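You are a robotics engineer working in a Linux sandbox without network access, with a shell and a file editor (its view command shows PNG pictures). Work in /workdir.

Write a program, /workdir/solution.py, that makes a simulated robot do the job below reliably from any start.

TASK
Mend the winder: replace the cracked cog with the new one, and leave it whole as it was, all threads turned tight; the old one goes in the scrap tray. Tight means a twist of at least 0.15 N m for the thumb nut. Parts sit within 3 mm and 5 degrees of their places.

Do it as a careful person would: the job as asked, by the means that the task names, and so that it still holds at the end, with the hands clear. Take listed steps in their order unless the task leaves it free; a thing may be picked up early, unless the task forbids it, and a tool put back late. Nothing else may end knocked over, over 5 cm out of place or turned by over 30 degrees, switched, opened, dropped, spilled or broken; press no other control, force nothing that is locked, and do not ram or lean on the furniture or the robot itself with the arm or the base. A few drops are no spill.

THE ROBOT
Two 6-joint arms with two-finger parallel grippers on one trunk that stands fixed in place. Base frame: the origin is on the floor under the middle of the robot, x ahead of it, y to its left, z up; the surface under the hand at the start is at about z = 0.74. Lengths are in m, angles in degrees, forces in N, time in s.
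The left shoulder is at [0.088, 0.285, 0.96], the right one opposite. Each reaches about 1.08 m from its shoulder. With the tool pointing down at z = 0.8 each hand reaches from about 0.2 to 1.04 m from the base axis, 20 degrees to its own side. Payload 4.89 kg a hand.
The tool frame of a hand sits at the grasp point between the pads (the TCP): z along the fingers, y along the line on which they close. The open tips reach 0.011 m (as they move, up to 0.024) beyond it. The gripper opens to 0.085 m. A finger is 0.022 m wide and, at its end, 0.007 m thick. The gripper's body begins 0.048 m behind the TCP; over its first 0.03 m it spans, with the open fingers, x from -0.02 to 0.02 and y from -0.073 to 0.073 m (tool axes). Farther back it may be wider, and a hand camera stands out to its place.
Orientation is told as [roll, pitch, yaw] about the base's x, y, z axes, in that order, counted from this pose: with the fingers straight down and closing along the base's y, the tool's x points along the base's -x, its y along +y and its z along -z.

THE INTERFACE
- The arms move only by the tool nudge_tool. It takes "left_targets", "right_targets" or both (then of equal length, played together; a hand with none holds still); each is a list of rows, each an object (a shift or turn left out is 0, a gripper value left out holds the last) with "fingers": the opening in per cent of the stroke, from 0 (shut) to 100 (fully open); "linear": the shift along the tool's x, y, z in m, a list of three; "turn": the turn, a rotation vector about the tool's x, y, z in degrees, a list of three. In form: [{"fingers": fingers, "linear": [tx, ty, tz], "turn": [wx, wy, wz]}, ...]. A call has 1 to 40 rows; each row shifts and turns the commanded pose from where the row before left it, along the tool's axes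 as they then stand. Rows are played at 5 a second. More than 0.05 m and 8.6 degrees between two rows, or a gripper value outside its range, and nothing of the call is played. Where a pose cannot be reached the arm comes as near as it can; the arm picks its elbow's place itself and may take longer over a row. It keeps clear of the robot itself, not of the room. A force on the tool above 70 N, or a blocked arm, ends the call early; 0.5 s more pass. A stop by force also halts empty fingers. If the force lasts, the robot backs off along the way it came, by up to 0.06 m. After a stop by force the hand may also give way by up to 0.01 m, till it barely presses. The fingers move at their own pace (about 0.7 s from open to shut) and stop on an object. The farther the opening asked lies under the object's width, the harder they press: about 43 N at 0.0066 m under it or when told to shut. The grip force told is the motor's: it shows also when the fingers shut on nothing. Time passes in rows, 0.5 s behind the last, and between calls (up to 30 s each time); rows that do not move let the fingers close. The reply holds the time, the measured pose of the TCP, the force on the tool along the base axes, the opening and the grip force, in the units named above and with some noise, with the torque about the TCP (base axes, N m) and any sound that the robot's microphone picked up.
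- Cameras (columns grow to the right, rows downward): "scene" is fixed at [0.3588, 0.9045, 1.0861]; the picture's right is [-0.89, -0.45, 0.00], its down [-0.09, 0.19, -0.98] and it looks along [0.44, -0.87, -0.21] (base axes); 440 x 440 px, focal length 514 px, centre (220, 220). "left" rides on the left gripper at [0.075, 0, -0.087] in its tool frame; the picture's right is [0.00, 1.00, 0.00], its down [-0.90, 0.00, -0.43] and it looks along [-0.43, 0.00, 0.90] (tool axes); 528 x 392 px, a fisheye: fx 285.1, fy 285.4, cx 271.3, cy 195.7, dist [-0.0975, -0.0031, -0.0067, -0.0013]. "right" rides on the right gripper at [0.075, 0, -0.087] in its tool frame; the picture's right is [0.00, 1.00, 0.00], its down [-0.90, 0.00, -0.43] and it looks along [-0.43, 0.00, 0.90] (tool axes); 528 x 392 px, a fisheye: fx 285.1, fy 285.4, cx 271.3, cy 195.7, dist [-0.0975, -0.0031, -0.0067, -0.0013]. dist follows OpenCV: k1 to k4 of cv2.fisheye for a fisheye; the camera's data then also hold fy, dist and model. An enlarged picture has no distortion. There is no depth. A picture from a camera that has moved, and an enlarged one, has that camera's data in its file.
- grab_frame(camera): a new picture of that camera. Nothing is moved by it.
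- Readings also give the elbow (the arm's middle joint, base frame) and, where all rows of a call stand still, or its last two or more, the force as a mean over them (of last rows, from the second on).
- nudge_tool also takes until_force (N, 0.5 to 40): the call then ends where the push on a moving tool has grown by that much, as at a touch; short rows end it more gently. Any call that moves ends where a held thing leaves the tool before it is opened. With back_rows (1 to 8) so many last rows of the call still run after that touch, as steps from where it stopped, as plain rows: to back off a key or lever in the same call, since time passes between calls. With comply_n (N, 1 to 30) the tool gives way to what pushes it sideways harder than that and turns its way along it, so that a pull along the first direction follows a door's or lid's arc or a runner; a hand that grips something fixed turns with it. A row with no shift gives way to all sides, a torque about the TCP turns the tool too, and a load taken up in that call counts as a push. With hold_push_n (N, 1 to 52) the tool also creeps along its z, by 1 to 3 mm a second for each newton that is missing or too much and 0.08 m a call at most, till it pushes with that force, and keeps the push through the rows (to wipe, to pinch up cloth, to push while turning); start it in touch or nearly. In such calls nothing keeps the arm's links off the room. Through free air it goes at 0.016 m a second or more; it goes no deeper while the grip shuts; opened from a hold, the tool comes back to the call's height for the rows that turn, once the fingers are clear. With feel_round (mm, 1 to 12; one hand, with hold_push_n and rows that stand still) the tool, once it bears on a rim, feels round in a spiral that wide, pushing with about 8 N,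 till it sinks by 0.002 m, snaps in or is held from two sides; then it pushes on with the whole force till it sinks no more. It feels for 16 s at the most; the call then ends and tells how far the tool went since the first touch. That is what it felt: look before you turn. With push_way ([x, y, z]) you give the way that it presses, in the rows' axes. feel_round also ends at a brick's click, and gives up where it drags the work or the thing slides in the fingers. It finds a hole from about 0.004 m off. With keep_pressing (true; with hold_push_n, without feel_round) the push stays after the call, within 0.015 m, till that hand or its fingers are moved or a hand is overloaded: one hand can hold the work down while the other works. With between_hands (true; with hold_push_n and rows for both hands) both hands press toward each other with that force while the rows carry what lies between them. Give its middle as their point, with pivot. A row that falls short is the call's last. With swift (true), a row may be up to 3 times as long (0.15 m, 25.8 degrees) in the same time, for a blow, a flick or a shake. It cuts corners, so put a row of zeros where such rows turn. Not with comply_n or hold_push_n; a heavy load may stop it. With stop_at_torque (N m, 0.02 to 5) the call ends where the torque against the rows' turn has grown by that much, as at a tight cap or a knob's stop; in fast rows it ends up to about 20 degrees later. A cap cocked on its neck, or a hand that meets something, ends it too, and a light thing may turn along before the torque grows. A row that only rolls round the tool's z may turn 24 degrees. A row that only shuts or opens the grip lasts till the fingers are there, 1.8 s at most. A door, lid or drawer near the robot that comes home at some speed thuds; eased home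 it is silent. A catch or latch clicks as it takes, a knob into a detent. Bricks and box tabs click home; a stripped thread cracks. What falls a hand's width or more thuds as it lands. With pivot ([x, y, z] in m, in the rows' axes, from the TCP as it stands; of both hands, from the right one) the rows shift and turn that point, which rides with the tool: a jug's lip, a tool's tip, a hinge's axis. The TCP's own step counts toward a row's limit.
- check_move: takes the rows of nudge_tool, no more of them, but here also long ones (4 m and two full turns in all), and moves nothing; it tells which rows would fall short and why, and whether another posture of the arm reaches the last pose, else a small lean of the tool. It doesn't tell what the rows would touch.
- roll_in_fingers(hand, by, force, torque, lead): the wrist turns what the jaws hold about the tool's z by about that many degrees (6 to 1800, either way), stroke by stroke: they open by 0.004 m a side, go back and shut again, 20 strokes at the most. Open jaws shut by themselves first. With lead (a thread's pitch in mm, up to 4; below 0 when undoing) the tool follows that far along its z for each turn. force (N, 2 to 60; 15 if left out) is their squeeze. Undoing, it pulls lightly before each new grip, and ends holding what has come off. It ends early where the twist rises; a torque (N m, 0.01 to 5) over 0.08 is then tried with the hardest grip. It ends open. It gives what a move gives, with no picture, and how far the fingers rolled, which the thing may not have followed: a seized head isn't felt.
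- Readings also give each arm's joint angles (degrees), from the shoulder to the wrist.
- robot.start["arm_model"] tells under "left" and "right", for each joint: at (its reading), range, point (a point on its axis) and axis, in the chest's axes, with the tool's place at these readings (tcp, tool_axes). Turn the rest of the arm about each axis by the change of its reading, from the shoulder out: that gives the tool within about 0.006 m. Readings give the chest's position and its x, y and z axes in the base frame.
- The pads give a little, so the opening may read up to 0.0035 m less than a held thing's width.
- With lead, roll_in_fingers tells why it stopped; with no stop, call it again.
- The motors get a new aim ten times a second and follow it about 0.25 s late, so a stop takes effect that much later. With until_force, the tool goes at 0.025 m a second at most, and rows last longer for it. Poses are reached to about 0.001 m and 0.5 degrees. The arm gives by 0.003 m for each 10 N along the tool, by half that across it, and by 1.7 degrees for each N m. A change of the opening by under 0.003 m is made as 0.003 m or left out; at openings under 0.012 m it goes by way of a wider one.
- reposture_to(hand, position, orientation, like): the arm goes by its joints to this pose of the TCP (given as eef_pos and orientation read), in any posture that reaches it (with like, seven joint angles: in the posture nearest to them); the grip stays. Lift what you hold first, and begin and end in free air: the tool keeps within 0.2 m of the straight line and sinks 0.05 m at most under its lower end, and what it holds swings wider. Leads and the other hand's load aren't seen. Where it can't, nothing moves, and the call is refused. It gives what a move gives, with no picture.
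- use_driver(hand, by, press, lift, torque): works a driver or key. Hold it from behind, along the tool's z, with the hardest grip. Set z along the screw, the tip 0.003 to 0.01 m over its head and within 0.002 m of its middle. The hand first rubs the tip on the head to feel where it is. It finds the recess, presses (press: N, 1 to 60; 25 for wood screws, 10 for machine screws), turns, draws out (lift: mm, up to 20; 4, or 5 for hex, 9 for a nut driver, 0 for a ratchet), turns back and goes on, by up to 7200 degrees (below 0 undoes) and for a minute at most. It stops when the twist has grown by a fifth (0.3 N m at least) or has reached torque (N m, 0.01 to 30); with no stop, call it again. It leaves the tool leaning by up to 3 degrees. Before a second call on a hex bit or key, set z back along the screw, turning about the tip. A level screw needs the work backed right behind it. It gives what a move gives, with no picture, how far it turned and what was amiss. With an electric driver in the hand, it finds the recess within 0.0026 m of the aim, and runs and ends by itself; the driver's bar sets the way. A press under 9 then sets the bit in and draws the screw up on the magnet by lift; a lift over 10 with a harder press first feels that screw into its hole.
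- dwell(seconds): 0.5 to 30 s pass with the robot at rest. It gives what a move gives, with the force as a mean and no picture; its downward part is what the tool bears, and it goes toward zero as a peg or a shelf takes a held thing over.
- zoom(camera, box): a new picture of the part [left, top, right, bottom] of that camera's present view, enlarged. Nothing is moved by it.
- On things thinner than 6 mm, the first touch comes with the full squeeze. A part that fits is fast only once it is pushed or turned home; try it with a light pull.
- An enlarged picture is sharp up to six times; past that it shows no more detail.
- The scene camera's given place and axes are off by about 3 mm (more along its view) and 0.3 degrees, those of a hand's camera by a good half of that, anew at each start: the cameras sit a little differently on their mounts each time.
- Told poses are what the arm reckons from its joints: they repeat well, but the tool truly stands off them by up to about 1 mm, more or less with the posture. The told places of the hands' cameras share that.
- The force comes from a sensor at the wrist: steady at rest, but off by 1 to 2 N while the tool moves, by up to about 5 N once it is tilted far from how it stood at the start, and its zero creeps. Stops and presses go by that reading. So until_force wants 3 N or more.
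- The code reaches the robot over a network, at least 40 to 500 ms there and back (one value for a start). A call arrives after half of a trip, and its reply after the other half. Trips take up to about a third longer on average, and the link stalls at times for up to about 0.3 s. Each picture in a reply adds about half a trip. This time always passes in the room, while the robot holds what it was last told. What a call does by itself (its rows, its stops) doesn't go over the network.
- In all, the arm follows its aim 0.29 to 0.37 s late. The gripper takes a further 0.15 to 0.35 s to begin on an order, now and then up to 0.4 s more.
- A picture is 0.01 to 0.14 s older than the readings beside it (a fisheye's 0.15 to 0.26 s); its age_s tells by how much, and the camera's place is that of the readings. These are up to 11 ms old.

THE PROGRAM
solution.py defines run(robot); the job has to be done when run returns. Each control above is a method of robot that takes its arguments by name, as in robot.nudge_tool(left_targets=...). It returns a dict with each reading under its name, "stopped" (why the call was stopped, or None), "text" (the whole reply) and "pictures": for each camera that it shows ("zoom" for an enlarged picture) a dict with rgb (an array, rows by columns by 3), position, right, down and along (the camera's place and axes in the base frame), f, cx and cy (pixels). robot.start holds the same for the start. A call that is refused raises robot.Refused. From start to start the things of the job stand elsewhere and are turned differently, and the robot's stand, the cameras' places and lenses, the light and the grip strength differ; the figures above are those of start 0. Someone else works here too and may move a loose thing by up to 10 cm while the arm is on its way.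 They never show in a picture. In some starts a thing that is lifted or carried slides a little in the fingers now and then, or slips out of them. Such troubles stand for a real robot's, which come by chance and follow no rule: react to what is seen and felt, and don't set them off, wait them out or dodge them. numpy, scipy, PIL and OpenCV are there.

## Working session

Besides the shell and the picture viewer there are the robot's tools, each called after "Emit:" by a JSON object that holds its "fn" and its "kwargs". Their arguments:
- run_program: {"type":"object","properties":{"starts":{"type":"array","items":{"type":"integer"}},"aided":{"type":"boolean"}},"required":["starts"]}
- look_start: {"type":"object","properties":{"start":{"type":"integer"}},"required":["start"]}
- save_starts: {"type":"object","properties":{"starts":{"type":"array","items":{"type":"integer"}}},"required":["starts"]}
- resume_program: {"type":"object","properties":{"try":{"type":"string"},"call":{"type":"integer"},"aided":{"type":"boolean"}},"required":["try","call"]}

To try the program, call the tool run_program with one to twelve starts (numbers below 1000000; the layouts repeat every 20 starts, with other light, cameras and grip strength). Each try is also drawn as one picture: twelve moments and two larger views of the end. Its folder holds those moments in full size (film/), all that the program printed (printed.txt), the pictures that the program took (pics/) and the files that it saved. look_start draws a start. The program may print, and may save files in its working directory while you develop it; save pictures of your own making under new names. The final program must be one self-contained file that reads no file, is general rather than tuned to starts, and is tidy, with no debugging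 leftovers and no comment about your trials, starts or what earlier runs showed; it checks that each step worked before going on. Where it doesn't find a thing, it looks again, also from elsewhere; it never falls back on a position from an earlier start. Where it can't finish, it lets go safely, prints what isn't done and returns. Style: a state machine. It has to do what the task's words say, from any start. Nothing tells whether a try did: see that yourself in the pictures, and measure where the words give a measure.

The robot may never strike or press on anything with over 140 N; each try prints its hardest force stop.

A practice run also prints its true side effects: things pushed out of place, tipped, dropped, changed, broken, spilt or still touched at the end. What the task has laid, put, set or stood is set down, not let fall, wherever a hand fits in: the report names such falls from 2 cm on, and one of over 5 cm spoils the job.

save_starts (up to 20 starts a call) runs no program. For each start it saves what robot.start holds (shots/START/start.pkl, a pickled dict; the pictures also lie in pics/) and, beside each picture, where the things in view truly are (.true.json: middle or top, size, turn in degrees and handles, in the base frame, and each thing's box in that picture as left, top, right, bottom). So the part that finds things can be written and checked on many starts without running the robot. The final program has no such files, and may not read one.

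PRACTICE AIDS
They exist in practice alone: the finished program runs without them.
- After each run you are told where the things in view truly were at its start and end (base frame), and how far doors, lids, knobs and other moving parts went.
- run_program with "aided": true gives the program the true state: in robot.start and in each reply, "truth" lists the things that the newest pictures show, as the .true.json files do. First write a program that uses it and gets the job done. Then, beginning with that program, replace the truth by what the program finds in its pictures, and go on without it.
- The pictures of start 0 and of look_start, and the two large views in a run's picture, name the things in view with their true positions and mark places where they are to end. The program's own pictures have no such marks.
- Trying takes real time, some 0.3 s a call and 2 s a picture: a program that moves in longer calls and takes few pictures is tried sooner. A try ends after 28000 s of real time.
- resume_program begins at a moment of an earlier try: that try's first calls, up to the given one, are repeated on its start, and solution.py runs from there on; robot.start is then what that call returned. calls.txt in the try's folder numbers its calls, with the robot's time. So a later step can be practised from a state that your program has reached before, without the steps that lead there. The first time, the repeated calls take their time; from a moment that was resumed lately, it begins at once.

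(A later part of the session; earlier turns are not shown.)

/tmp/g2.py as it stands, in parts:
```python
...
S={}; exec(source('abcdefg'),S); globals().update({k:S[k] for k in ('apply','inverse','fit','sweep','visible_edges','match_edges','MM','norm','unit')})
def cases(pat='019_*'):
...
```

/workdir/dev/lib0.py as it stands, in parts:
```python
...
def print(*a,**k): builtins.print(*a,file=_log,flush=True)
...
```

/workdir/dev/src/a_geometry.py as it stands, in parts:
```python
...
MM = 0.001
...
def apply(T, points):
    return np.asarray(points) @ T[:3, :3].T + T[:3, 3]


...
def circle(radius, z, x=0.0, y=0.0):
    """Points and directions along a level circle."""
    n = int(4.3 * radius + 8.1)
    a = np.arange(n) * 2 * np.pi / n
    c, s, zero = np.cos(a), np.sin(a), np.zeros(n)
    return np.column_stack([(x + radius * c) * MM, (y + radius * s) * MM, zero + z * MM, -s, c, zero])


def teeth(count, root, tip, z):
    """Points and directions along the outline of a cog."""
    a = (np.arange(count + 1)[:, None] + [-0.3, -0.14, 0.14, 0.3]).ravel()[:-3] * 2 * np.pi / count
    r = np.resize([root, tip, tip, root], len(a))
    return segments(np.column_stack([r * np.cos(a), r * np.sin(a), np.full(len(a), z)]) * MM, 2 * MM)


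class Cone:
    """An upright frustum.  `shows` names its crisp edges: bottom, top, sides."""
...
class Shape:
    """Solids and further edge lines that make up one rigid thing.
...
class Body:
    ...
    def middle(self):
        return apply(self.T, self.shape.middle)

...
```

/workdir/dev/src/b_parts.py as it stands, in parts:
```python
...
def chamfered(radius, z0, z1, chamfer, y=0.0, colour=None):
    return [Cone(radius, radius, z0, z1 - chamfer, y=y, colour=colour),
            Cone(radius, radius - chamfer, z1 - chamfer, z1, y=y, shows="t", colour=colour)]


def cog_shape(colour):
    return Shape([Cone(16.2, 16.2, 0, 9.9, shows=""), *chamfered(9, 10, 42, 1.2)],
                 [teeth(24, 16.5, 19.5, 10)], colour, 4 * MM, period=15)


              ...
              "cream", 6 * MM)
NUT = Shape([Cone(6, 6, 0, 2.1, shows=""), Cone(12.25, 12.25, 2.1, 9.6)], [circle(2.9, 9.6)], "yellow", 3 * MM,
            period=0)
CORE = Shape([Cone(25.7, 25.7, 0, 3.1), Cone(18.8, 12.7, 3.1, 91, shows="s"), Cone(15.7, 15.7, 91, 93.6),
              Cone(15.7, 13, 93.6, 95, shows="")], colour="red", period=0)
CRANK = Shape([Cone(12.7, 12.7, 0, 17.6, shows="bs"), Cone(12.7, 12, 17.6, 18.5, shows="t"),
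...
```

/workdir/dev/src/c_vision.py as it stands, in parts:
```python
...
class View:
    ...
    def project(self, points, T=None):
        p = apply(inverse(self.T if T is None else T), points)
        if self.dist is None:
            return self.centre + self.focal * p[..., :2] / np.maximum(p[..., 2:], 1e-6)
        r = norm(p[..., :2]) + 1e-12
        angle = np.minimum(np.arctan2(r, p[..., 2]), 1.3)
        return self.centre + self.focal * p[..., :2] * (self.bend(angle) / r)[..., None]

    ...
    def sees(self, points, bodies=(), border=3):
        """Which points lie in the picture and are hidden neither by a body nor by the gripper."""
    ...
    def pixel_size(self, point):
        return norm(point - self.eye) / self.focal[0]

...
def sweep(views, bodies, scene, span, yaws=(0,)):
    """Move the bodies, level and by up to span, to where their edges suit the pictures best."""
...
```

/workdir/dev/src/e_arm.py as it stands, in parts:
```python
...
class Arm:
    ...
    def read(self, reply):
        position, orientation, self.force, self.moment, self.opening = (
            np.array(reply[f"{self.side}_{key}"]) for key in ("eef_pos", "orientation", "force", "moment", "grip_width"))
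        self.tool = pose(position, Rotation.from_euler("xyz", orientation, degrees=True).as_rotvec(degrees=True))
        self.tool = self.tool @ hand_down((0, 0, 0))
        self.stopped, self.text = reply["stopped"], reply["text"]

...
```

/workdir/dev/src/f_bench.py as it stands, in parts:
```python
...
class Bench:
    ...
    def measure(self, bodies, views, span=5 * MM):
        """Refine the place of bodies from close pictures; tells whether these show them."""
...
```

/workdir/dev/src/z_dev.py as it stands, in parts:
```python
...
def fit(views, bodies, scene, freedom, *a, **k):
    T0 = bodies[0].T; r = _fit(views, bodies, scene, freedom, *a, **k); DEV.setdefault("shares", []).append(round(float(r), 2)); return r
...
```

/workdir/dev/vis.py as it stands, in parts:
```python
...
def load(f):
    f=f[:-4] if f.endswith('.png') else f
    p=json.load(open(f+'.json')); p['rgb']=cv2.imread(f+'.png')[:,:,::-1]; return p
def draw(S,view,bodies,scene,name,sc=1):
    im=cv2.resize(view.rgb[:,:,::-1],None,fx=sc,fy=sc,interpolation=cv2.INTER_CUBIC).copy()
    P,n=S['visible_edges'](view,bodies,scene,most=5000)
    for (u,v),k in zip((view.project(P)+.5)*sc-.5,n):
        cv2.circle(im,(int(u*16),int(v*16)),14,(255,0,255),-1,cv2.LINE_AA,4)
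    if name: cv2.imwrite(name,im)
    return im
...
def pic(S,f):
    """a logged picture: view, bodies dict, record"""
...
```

View /tmp/m.png

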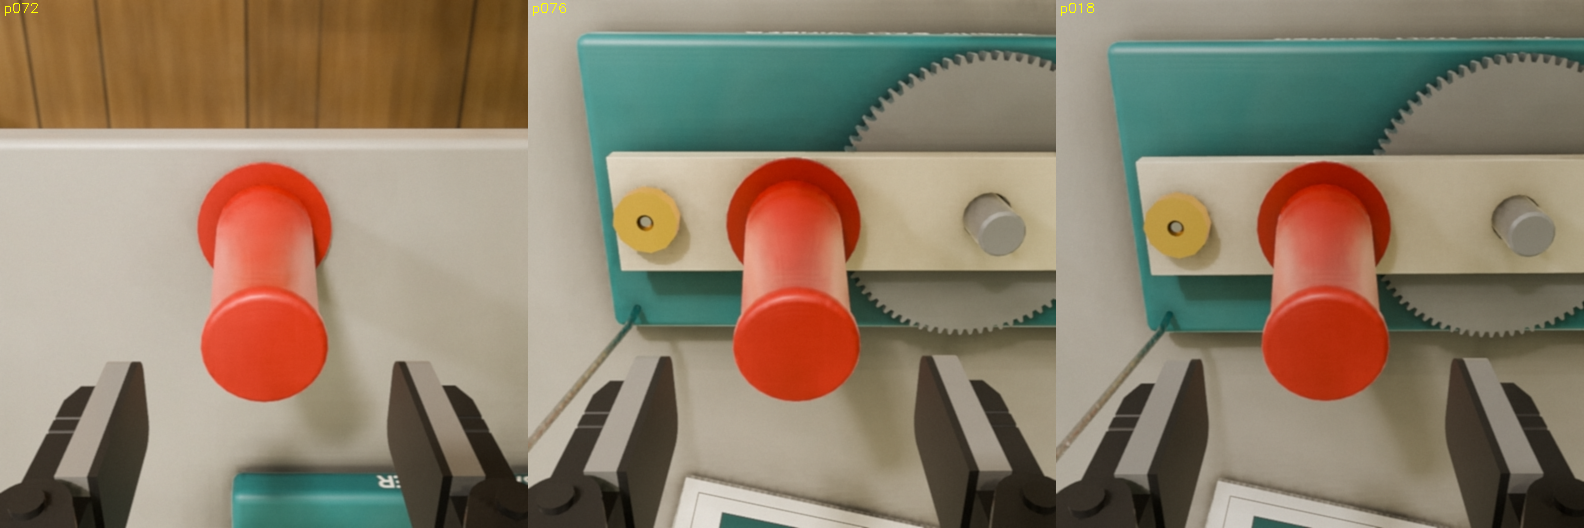

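```bash
cd /workdir; python3 - <<'E'
import re
p='dev/src/b_parts.py'; s=open(p).read()
s=s.replace('''Shape([Cone(16.2, 16.2, 0, 9.9, shows=""), *chamfered(9, 10, 42, 1.2)],
                 [teeth(24, 16.5, 19.5, 10)]''','''Shape([Cone(16.2, 16.2, 0, 9.7, shows=""), *chamfered(9, 10.3, 42, 1.3)],
                 [teeth(24, 16.6, 19.3, 9.8)]''')
s=s.replace('Cone(6, 6, 0, 2.1, shows=""), Cone(12.25, 12.25, 2.1, 9.6)], [circle(2.9, 9.6)]','Cone(6, 6, 0, 1.9, shows=""), Cone(12.1, 12.1, 1.9, 9.5)], [circle(3.2, 9.5)]')
s=s.replace('''[Cone(25.7, 25.7, 0, 3.1), Cone(18.8, 12.7, 3.1, 91, shows="s"), Cone(15.7, 15.7, 91, 93.6),
              Cone(15.7, 13, 93.6, 95, shows="")]''','''[Cone(25.7, 25.7, 0, 2.7, shows="ts"), Cone(18.9, 14.7, 2.7, 90.6, shows="s"),
              Cone(15.6, 15.6, 90.6, 93.6), Cone(15.6, 13, 93.6, 95, shows="")]''')
open(p,'w').write(s)
p='dev/src/a_geometry.py'; s=open(p).read()
s=s.replace("[-0.3, -0.14, 0.14, 0.3]","[-0.32, -0.16, 0.16, 0.32]")
open(p,'w').write(s)
E
python3 /tmp/g2.py | grep -v crank | sed 's/np.float64//g'
cat > /tmp/g4.py <<'E'
exec(open('/tmp/g2.py').read().split("if __name__")[0])
np.set_printoptions(precision=1,suppress=True,linewidth=200)
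for f,n,held in cases(sys.argv[1]):
    if not held: continue
    v,b,allb,d=pic(S,f); p=allb[d['held']]; T0=p.T; axes=d['tool'][:3,:3]; out=[]
    for fr in ([1.5,.5,.1,.3,.4],[2,.5,2,.4,4]):
        p.T=T0; sweep([v],[p],b.scene,3*MM); sh=fit([v],[p],b.scene,fr+[3*bool(p.shape.period)],axes)
        out.append('%.2f %s %s'%(sh,axes.T@(p.middle-apply(T0,p.shape.middle))/MM,axes.T@S['turn_between'](T0,p.T)))
    print(f[-12:],p.name.ljust(9),' | '.join(o.ljust(42) for o in out))
E
python3 /tmp/g4.py '019*' | sort -k2,3 -s
```

```text
('cog', False, 0, (7.7), (42.0)) 574 share 0.72 dr 0.12 dz 0.39
('cog', False, 0, (9.0), (10.3)) 325 share 0.75 dr 0.11 dz 0.20
('cog', False, 0, (9.0), (40.7)) 644 share 0.93 dr 0.02 dz -0.15
('cog', False, 0, 16, 10) 255 share 0.91 dr -0.13 dz -0.14
('cog', False, 0, 17, 10) 532 share 0.86 dr -0.03 dz 0.02
('cog', False, 0, 18, 10) 513 share 0.82 dr -0.18 dz 0.01
('cog', False, 0, 19, 10) 250 share 0.76 dr 0.21 dz -0.29
('cog', True, 0, (7.7), (42.0)) 287 share 0.78 dr 0.06 dz 0.09
('cog', True, 0, (9.0), (10.3)) 163 share 0.64 dr 0.22 dz 0.43
('cog', True, 0, (9.0), (40.7)) 306 share 0.73 dr -0.11 dz -0.19
('cog', True, 0, 16, 10) 70 share 0.59 dr -0.05 dz -0.08
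('cog', True, 0, 17, 10) 140 share 0.68 dr 0.04 dz -0.07
('cog', True, 0, 18, 10) 143 share 0.61 dr 0.01 dz 0.01
('cog', True, 0, 19, 10) 78 share 0.40 dr 0.09 dz -0.15
('core', False, 0, (15.6), (90.6)) 497 share 0.93 dr 0.00 dz -0.17
('core', False, 0, (15.6), (93.6)) 1050 share 0.75 dr -0.01 dz -0.08
('core', False, 0, (25.7), (2.7)) 1164 share 0.94 dr -0.01 dz -0.06
('core', True, 0, (15.6), (90.6)) 208 share 0.30 dr 0.12 dz 0.04
('core', True, 0, (15.6), (93.6)) 172 share 0.38 dr 0.24 dz 0.29
('core', True, 0, (25.7), (2.7)) 570 share 0.91 dr 0.03 dz -0.22
('nut', False, 0, (3.2), (9.5)) 588 share 0.99 dr 0.01 dz 0.13
('nut', False, 0, (12.1), (1.9)) 814 share 0.92 dr -0.01 dz -0.34
('nut', False, 0, (12.1), (2.4)) 56 share 0.57 dr -0.12 dz -0.00
('nut', False, 0, (12.1), (3.5)) 56 share 0.64 dr -0.16 dz 0.00
('nut', False, 0, (12.1), (4.6)) 56 share 0.88 dr -0.13 dz 0.00
('nut', False, 0, (12.1), (5.7)) 56 share 1.00 dr -0.08 dz 0.00
('nut', False, 0, (12.1), (6.8)) 56 share 1.00 dr -0.03 dz -0.00
('nut', False, 0, (12.1), (7.9)) 56 share 1.00 dr 0.01 dz -0.00
('nut', False, 0, (12.1), (9.0)) 56 share 1.00 dr 0.05 dz 0.00
('nut', False, 0, (12.1), (9.5)) 1680 share 0.94 dr 0.10 dz 0.04
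('nut', True, 0, (3.2), (9.5)) 294 share 0.95 dr 0.15 dz -0.02
('nut', True, 0, (12.1), (1.9)) 393 share 0.98 dr -0.05 dz -0.00
('nut', True, 0, (12.1), (9.5)) 802 share 0.94 dr -0.03 dz -0.11
('cog', False, 0, 'side', 0) 112 share 0.84 dr 0.15 dz -0.00
('cog', False, 0, 'side', 15) 364 share 0.88 dr 0.09 dz -0.00
('cog', False, 0, 'side', 30) 252 share 0.86 dr 0.01 dz 0.01
('cog', True, 0, 'side', 0) 51 share 0.45 dr 0.25 dz -0.00
('cog', True, 0, 'side', 15) 145 share 0.72 dr -0.16 dz -0.00
('cog', True, 0, 'side', 30) 99 share 0.61 dr -0.21 dz 0.00
('core', False, 0, 'side', 0) 364 share 0.82 dr -0.25 dz -0.68
('core', False, 0, 'side', 15) 364 share 0.96 dr -0.23 dz -0.02
('core', False, 0, 'side', 30) 364 share 0.77 dr -0.27 dz -0.02
('core', False, 0, 'side', 45) 336 share 0.38 dr -0.34 dz -0.02
('core', False, 0, 'side', 60) 364 share 0.63 dr -0.27 dz -0.01
('core', False, 0, 'side', 75) 142 share 0.46 dr -0.10 dz -0.01
('core', False, 0, 'side', 90) 84 share 0.92 dr 0.12 dz -0.00
('core', True, 0, 'side', 0) 182 share 0.82 dr -0.17 dz -0.30
('core', True, 0, 'side', 15) 182 share 0.85 dr -0.13 dz 0.03
('core', True, 0, 'side', 30) 166 share 0.42 dr 0.18 dz -0.03
('core', True, 0, 'side', 45) 154 share 0.31 dr 0.14 dz -0.02
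('core', True, 0, 'side', 60) 182 share 0.43 dr 0.04 dz 0.01
('core', True, 0, 'side', 75) 126 share 0.45 dr -0.10 dz -0.06
('nut', True, 0, 'side', 0) 161 share 0.90 dr -0.04 dz -0.00
_start9/p020 core      0.63 [0.1 0.2 0. ] [ 0.2 -0.3 -0. ]        | 0.61 [-0.1  0.2  0.4] [ 0.2 -0.2 -0. ]    
start13/p070 core      0.66 [ 0.3 -0.2 -0. ] [-0.  -0.2  0. ]     | 0.65 [ 0.2 -0.2  0.1] [-0.  -0.2  0. ]    
_start1/p020 core      0.68 [-0.1  0.4  0. ] [-0.3  0.   0. ]     | 0.67 [-0.4  0.5  0.6] [-0.3  0.2  0. ]    
_start3/p074 core      0.68 [-0.8  0.7  0. ] [0.1 0.5 0. ]        | 0.67 [-1.1  0.7  0.6] [0.  0.8 0. ]       
start13/p020 core      0.70 [-1.2  0.4 -0. ] [ 0.1  1.  -0. ]     | 0.72 [-1.3  0.4  0.3] [ 0.   1.2 -0. ]    
_start9/p080 core      0.70 [0.8 0.6 0. ] [ 0.  -0.6 -0. ]        | 0.71 [0.6 0.6 0.3] [ 0.  -0.5 -0. ]       
_start3/p020 core      0.72 [-0.2  0.9  0. ] [ 0.1 -0.1 -0. ]     | 0.73 [-0.3  0.9  0.2] [ 0.1 -0.1 -0. ]    
_start3/p056 cover     0.80 [-0.4  0.4  0.3] [-0.  0. -0.]        | 0.91 [-0.8  0.4  0.9] [-0.   0.1  0. ]    
_start3/p035 cover     0.87 [-0.7  0.5  0.1] [-0.1 -0.1 -0.2]     | 0.91 [-0.8  0.5  0.4] [-0.1  0.  -0.2]    
start13/p035 cover     0.90 [-0.2 -0.   0.3] [ 0.  -0.1 -0.2]     | 0.97 [-0.6 -0.   1. ] [ 0.  -0.3 -0.2]    
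start13/p052 cover     0.90 [-0.2 -0.2  0.2] [-0.1  0.2 -0.2]     | 0.93 [-0.5 -0.2  0.7] [-0.   0.1 -0.1]    
_start9/p062 cover     0.93 [-0.   0.6  0.1] [-0.  -0.2 -0.3]     | 0.94 [-0.1  0.6  0.1] [-0.1 -0.2 -0.2]    
_start1/p035 cover     0.95 [-0.6 -0.1  0.1] [ 0. -0.  0.]        | 0.96 [-0.7 -0.1  0.3] [ 0.1 -0.1  0. ]    
_start9/p035 cover     0.96 [-0.5  0.6  0.1] [-0.  -0.1  0.2]     | 0.96 [-0.6  0.6  0.3] [-0.1 -0.1  0.2]    
_start3/p015 crank     0.57 [-0.3  0.6  0. ] [0.1 0.1 0.5]        | 0.58 [-0.6  0.6  0.9] [0.1 0.6 0.6]       
start13/p015 crank     0.61 [-0.1 -0.1  0. ] [-0.   0.3  0.4]     | 0.64 [-0.3 -0.   0.4] [-0.   0.5  0.4]    
_start9/p015 crank     0.64 [0.9 1.  0. ] [-0.   0.1 -0.2]        | 0.61 [0.6 1.  0.5] [-0.   0.2  0. ]       
_start1/p015 crank     0.68 [ 0.  -0.2  0. ] [-0.   0.2  0.1]     | 0.65 [-0.2 -0.2  0.4] [-0.   0.3  0.2]    
_start3/p080 crank     0.68 [0.1 0.3 0. ] [-0.  -0.3 -0.4]        | 0.74 [-0.5  0.3  1.2] [-0.1  0.1 -0.3]    
start13/p076 crank     0.76 [ 0.3 -0.2  0. ] [-0.1 -0.  -0.3]     | 0.73 [ 0.  -0.2  0.8] [-0.1  0.2 -0.3]    
_start9/p086 crank     0.79 [0.4 0.7 0. ] [ 0.  -0.   0.1]        | 0.77 [0.1 0.7 0.8] [-0.   0.2  0.1]       
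_start1/p025 left nut  0.98 [1.1 0.9 0. ] [-0.   0.1 -0. ]        | 0.96 [0.6 0.9 0.9] [ 0.  -0.1  0. ]       
start13/p025 left nut  0.99 [0.9 0.5 0. ] [ 0.   0.1 -0. ]        | 0.99 [0.6 0.5 0.5] [ 0. -0.  0.]          
start13/p064 left nut  0.97 [-0.   0.6  0. ] [-0.  0. -0.]        | 0.97 [-0.2  0.6  0.2] [-0.1 -0.1 -0. ]    
_start3/p025 left nut  0.97 [-0.1  0.5  0. ] [ 0.  0. -0.]        | 0.97 [-0.4  0.5  0.4] [ 0.  -0.2  0. ]    
_start3/p068 left nut  0.97 [0.  0.6 0. ] [-0. -0. -0.]           | 0.96 [-0.2  0.6  0.3] [-0.1 -0.4  0. ]    
_start9/p025 left nut  0.99 [1.  0.4 0. ] [-0.  0. -0.]           | 0.98 [0.8 0.4 0.3] [-0.  -0.1  0. ]       
_start9/p074 left nut  0.98 [-0.1  0.6 -0. ] [-0.1 -0.1 -0. ]     | 0.98 [-0.   0.6 -0.2] [-0.1 -0.2  0. ]    
start13/p046 new cog   0.71 [ 0.1 -0.   0. ] [ 0.1  0.  -0.6]     | 0.75 [-0.3 -0.   0.6] [ 0.1  0.2 -0.5]    
_start3/p050 new cog   0.66 [0.3 0.3 0. ] [ 0.1 -0.   1.4]        | 0.69 [ 1.2  0.5 -1.5] [ 0.2 -0.4  1.2]    
_start9/p056 new cog   0.85 [-0.  -0.1 -0. ] [0.1 0.  0.5]        | 0.85 [ 0.2 -0.1 -0.4] [ 0.1 -0.   0.4]    
_start1/p041 old cog   0.69 [0.1 1.  0. ] [-0.1  0.1 -0.7]        | 0.73 [-0.5  0.9  0.9] [-0.1  0.3 -0.7]    
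start13/p041 old cog   0.68 [-0.1  0.   0. ] [ 0.2 -0.2  0.1]     | 0.78 [-0.9  0.1  1.3] [ 0.2 -0.1 -0. ]    
_start3/p040 old cog   0.64 [-0.   0.6  0. ] [ 0.1 -0.1 -0.1]     | 0.62 [-0.3  0.5  0.3] [ 0.4 -0.3  0.4]    
_start9/p040 old cog   0.79 [-0.3  0.1  0. ] [ 0.1 -0.  -0.7]     | 0.81 [-0.9  0.1  0.9] [ 0.1  0.2 -0.7]    
_start1/p030 right nut 0.93 [1.1 0.8 0. ] [-0.   0.1 -0. ]        | 0.94 [0.6 0.8 0.8] [ 0.  -0.2  0. ]       
start13/p030 right nut 0.98 [-0.1  0.8 -0. ] [ 0.  -0.1  0. ]     | 0.97 [ 0.4  0.8 -0.7] [ 0. -0. -0.]       
start13/p058 right nut 0.95 [-0.3  0.4 -0. ] [-0. -0. -0.]        | 0.96 [-0.3  0.4 -0.1] [-0.  -0.2 -0. ]    
_start3/p030 right nut 0.98 [-0.1  0.8  0. ] [ 0.   0.1 -0. ]     | 0.98 [-0.3  0.8  0.4] [ 0.   0.3 -0. ]    
_start3/p062 right nut 0.89 [-0.7  0.8 -0. ] [-0.  -0.1  0. ]     | 0.89 [-0.9  0.8  0.3] [-0.  -0.6  0. ]    
_start9/p030 right nut 0.98 [1.4 0.4 0. ] [-0.  0. -0.]           | 0.98 [1.1 0.4 0.6] [ 0.  -0.1  0. ]       
_start9/p068 right nut 0.98 [ 0.1  0.5 -0. ] [-0.  -0.1 -0. ]     | 0.98 [0.1 0.5 0. ] [-0.  -0.4  0. ]       
```

```bash
cd /workdir; grep -E "find|refresh" runs/019_start9/log.txt | cut -c1-150 | head -24; python3 - <<'E'
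import pickle,glob
for f in sorted(glob.glob('/workdir/runs/019_start9/p0*.pkl'))[3:50:4]:
    d=pickle.load(open(f,'rb')); print(f[-8:],[ (t['centre']) for t in d['truth'] if t['name']=='cog'], d['scene'].get('new cog',[None])[0] is not None and d['scene']['new cog'][0][:3,3].round(3))
E
```

```text
    find base p001,p002,p003,p004 True [0.58] (799.6,111.7,740.0) yaw 0.1 tilt 0.0 2.7s
    find leaflet p001,p002,p003,p004 True [0.96] (1029.3,97.8,744.0) yaw -11.5 tilt 60.0 3.4s
    find tray p001,p002,p003,p004 True [0.57] (753.3,-239.6,740.0) yaw -93.0 tilt 0.0 1.3s
    find new cog p001,p002,p003,p004 True [0.48] (813.4,-102.0,740.0) yaw -116.6 tilt 0.0 0.7s
    refresh p005 [0.62, 0.69, 0.54] 0.2s
    refresh p012 [0.76, 0.62, 0.81, 0.74, 0.78, 0.63] 0.1s
    refresh p017 [0.61, 0.67, 0.48] 0.1s
    refresh p022 [0.76, 0.66, 0.32] 0.1s
    refresh p027 [0.82, 0.67, 0.55, 0.37] 0.2s
    refresh p032 [0.79, 0.77, 0.66, 0.87, 0.94, 0.5] 0.3s
    refresh p037 [0.64, 0.64, 0.47] 0.2s
    find new cog p042 True [0.61, 0.68, 0.71, 0.94, 0.35, 0.39, 0.27, 0.23, 0.46, 0.59] (795.1,129.8,740.0) yaw -147.9 tilt 0.0 0.6s
    refresh p042 [] 0.9s
    refresh p048 [0.58, 0.57, 0.76, 0.86, 0.95] 0.2s
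    find new cog p047,p048 True [0.08, 0.06, 0.46] (812.8,-105.3,740.0) yaw -70.6 tilt 0.0 1.3s
    refresh p049 [0.5, 0.69, 0.48, 0.43] 0.1s
    refresh p053 [0.7, 0.76, 0.82, 0.71, 0.94, 0.51, 0.38] 0.2s
    refresh p059 [0.82, 0.86] 0.1s
    refresh p065 [0.68, 0.72, 0.67, 0.91] 0.1s
    refresh p071 [0.68, 0.88] 0.1s
    refresh p077 [0.62, 0.75, 0.68, 0.49] 0.2s
    refresh p083 [0.65, 0.65] 0.2s
p004.pkl [[0.813, -0.104, 0.761]] False
p008.pkl [[0.813, -0.104, 0.761]] [ 0.813 -0.102  0.74 ]
p012.pkl [[0.813, -0.104, 0.761]] [ 0.813 -0.102  0.74 ]
p016.pkl [[0.813, -0.104, 0.761]] [ 0.813 -0.102  0.74 ]
p020.pkl [[0.813, -0.104, 0.761]] [ 0.813 -0.102  0.74 ]
p024.pkl [[0.813, -0.104, 0.761]] [ 0.813 -0.102  0.74 ]
p028.pkl [[0.813, -0.104, 0.761]] [ 0.813 -0.102  0.74 ]
p032.pkl [[0.813, -0.104, 0.761]] [ 0.813 -0.102  0.74 ]
p036.pkl [[0.813, -0.104, 0.761]] [ 0.813 -0.102  0.74 ]
p040.pkl [[0.813, -0.104, 0.761]] [ 0.813 -0.102  0.74 ]
p044.pkl [[0.813, -0.104, 0.761]] [0.795 0.13  0.74 ]
p048.pkl [[0.813, -0.104, 0.761]] [0.795 0.13  0.74 ]
```

```bash
cd /workdir; for s in 3 9 13; do grep -E -A2 "(insert fit crank|lift take off crank)" runs/019_start$s/log.txt | grep play | cut -c1-260; grep -B3 -E "lift take off crank" runs/019_start$s/log.txt | grep play | cut -c1-100; done; cat > /tmp/g5.py <<'E'
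exec(open('/tmp/g2.py').read().split("if __name__")[0])
ims=[]
for f in sys.argv[1:]:
    v,b,allb,d=pic(S,'/workdir/runs/'+f); b.measure([b.tray],[v],0.008)
    print(fit([v],[b.tray],b.scene,[2,2,0,0,0,3]))
    im=draw(S,v,[b.tray],b.scene,None,3); u,w=(v.project(b.tray.middle)*3).astype(int); h=int(3*.08/v.pixel_size(b.tray.middle))
    ims.append(cv2.resize(cv2.copyMakeBorder(im,600,600,600,600,0)[600+w-h:600+w+h,600+u-h:600+u+h],(520,520),interpolation=cv2.INTER_AREA))
cv2.imwrite('/tmp/m.png',np.hstack(ims))
E
python3 /tmp/g5.py 019_start1/p040 019_start9/p044 019_start1/p046
```

```text
      play#35 7 {'until_force': 18} tool [750.1 290.4 840.8] yaw -90.0 e [-0.15 -0.35 -0.11] F [ 0.1 -0.1 -0.5] M [0.   0.02 0.  ] w 25.9   heard: pop
      play#449 8 {'until_force': 5} tool [748.  291.  823.5] yaw -91.1 e [0. 0. 0.] F [-0.5 -0.3  0.7] M [ 0.   -0.03  0.01] w 25.9 stopped in row 8 ( the force on the tool changed  
      play#450 25 {'until_force': 28} tool [748.7 290.9 822.2] yaw -91.1 e [0. 0. 0.] F [-1.1 -0.2  4.7] M [-0.02 -0.06  0.01] w 25.9 stopped in row 16   the force on the tool changed heard: snap
      play#32 11 {'until_force': 6} tool [750.3 290.7 821.9] yaw -90.0 e [ 0.05 -0.12 -0.02] F [ 0.2
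      play#35 7 {'until_force': 18} tool [799.9 138.8 840.7] yaw -90.1 e [-0.36  0.35  0.17] F [ 0.1 -0.1 -0.5] M [ 0.    0.   -0.02] w 25.9   heard: pop
      play#486 8 {'until_force': 5} tool [798.9 139.4 823.4] yaw -90.5 e [0. 0. 0.] F [-0.5  0.4  0.9] M [-0.08 -0.05  0.01] w 25.9 stopped in row 8 ( the force on the tool changed  
      play#487 25 {'until_force': 28} tool [798.9 138.8 810.7] yaw -90.6 e [-0.09 -0.69 12.3 ] F [-3.6 -0.4 23.1] M [0.02 0.14 0.01] w 25.7   heard: snap
      play#29 11 {'until_force': 6} tool [800.5 138.9 822. ] yaw -90.1 e [0.39 0.18 0.07] F [-0.6 -0
      play#32 7 {'until_force': 18} tool [649.5 139.6 841.1] yaw -90.3 e [0.09 0.06 0.17] F [ 0.  -0.2 -1. ] M [ 0.01 -0.01 -0.01] w 25.9   heard: pop
      play#439 8 {'until_force': 5} tool [647.9 139.5 823.2] yaw -91.0 e [0. 0. 0.] F [-0.2 -0.2  0.5] M [-0.02 -0.04  0.02] w 25.9 stopped in row 8 ( the force on the tool changed  
      play#440 25 {'until_force': 28} tool [648.1 139.3 822.1] yaw -91.0 e [0. 0. 0.] F [0.5 0.2 0.1] M [-0.09 -0.06  0.01] w 25.9 stopped in row 16   the force on the tool changed heard: snap
      play#29 11 {'until_force': 6} tool [649.4 139.6 822. ] yaw -90.3 e [-0.06  0.13  0.15] F [ 0.1
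0.45161290322580644
0.46122448979591835
0.5689655172413793
```

View /tmp/m.png

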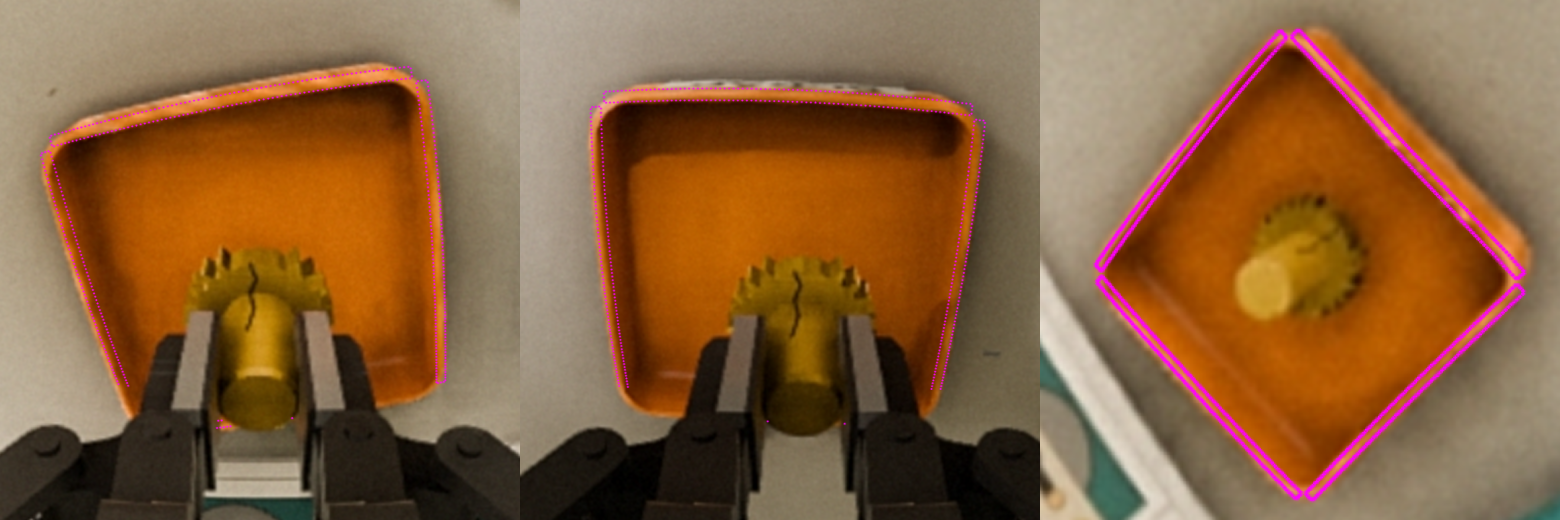

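```bash
cd /workdir; cat > /tmp/g6.py <<'E'
exec(open('/tmp/g2.py').read().split("if __name__")[0])
Box,Shape,segments=S['Box'],S['Shape'],S['segments']
V=[]
for r,ps in (('019_start1',(37,40,43,45,46)),('019_start9',(43,44,47,48)),('019_start13',(40,43,1,2,3)),('019_start3',(43,44,2,3))):
    for p in ps:
        v,b,allb,d=pic(S,'/workdir/runs/%s/p%03d'%(r,p))
        if v.dist is None: continue
        if b.tray not in b.scene: continue
        if v.sees(b.tray.middle[None],[],40)[0] or d['held']: V.append((v,b,b.tray.T))
print(len(V))
for a,o,z in [(a,o,z) for a in (51,51.6,52.2) for o in (54.6,55.2,55.8) for z in (23,24.5)]:
    sh=Shape([Box((-52, 52), (-52, 52), (0, 4), shows=""),*(Box(*((s * a, s * o), (-52, 52))[::order], (4, z), shows="") for s in (-1, 1) for order in (-1, 1))],
      [segments(np.array([[*(s*r,t)[::order],z] for t in (-44,44)])*MM) for s in (-1,1) for order in (-1,1) for r in (a,o)],step=20*MM)
    out=[]
    for v,b,T in V:
        b.tray.shape=sh; b.tray.T=T; out.append(fit([v],[b.tray],b.scene,[2,2,0,0,0,3],reaches=(3,2,1.5,1,.7)))
    print(a,o,z,np.mean(out).round(2),np.min(out).round(2))
E
python3 /tmp/g6.py
```

```text
6
51 54.6 23 0.49 0.2
51 54.6 24.5 0.47 0.28
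51 55.2 23 0.5 0.29
51 55.2 24.5 0.53 0.43
51 55.8 23 0.49 0.37
51 55.8 24.5 0.48 0.32
51.6 54.6 23 0.54 0.44
51.6 54.6 24.5 0.48 0.35
51.6 55.2 23 0.52 0.38
51.6 55.2 24.5 0.52 0.39
51.6 55.8 23 0.51 0.4
51.6 55.8 24.5 0.52 0.37
52.2 54.6 23 0.53 0.38
52.2 54.6 24.5 0.46 0.33
52.2 55.2 23 0.49 0.34
52.2 55.2 24.5 0.46 0.29
52.2 55.8 23 0.48 0.37
52.2 55.8 24.5 0.53 0.39
```

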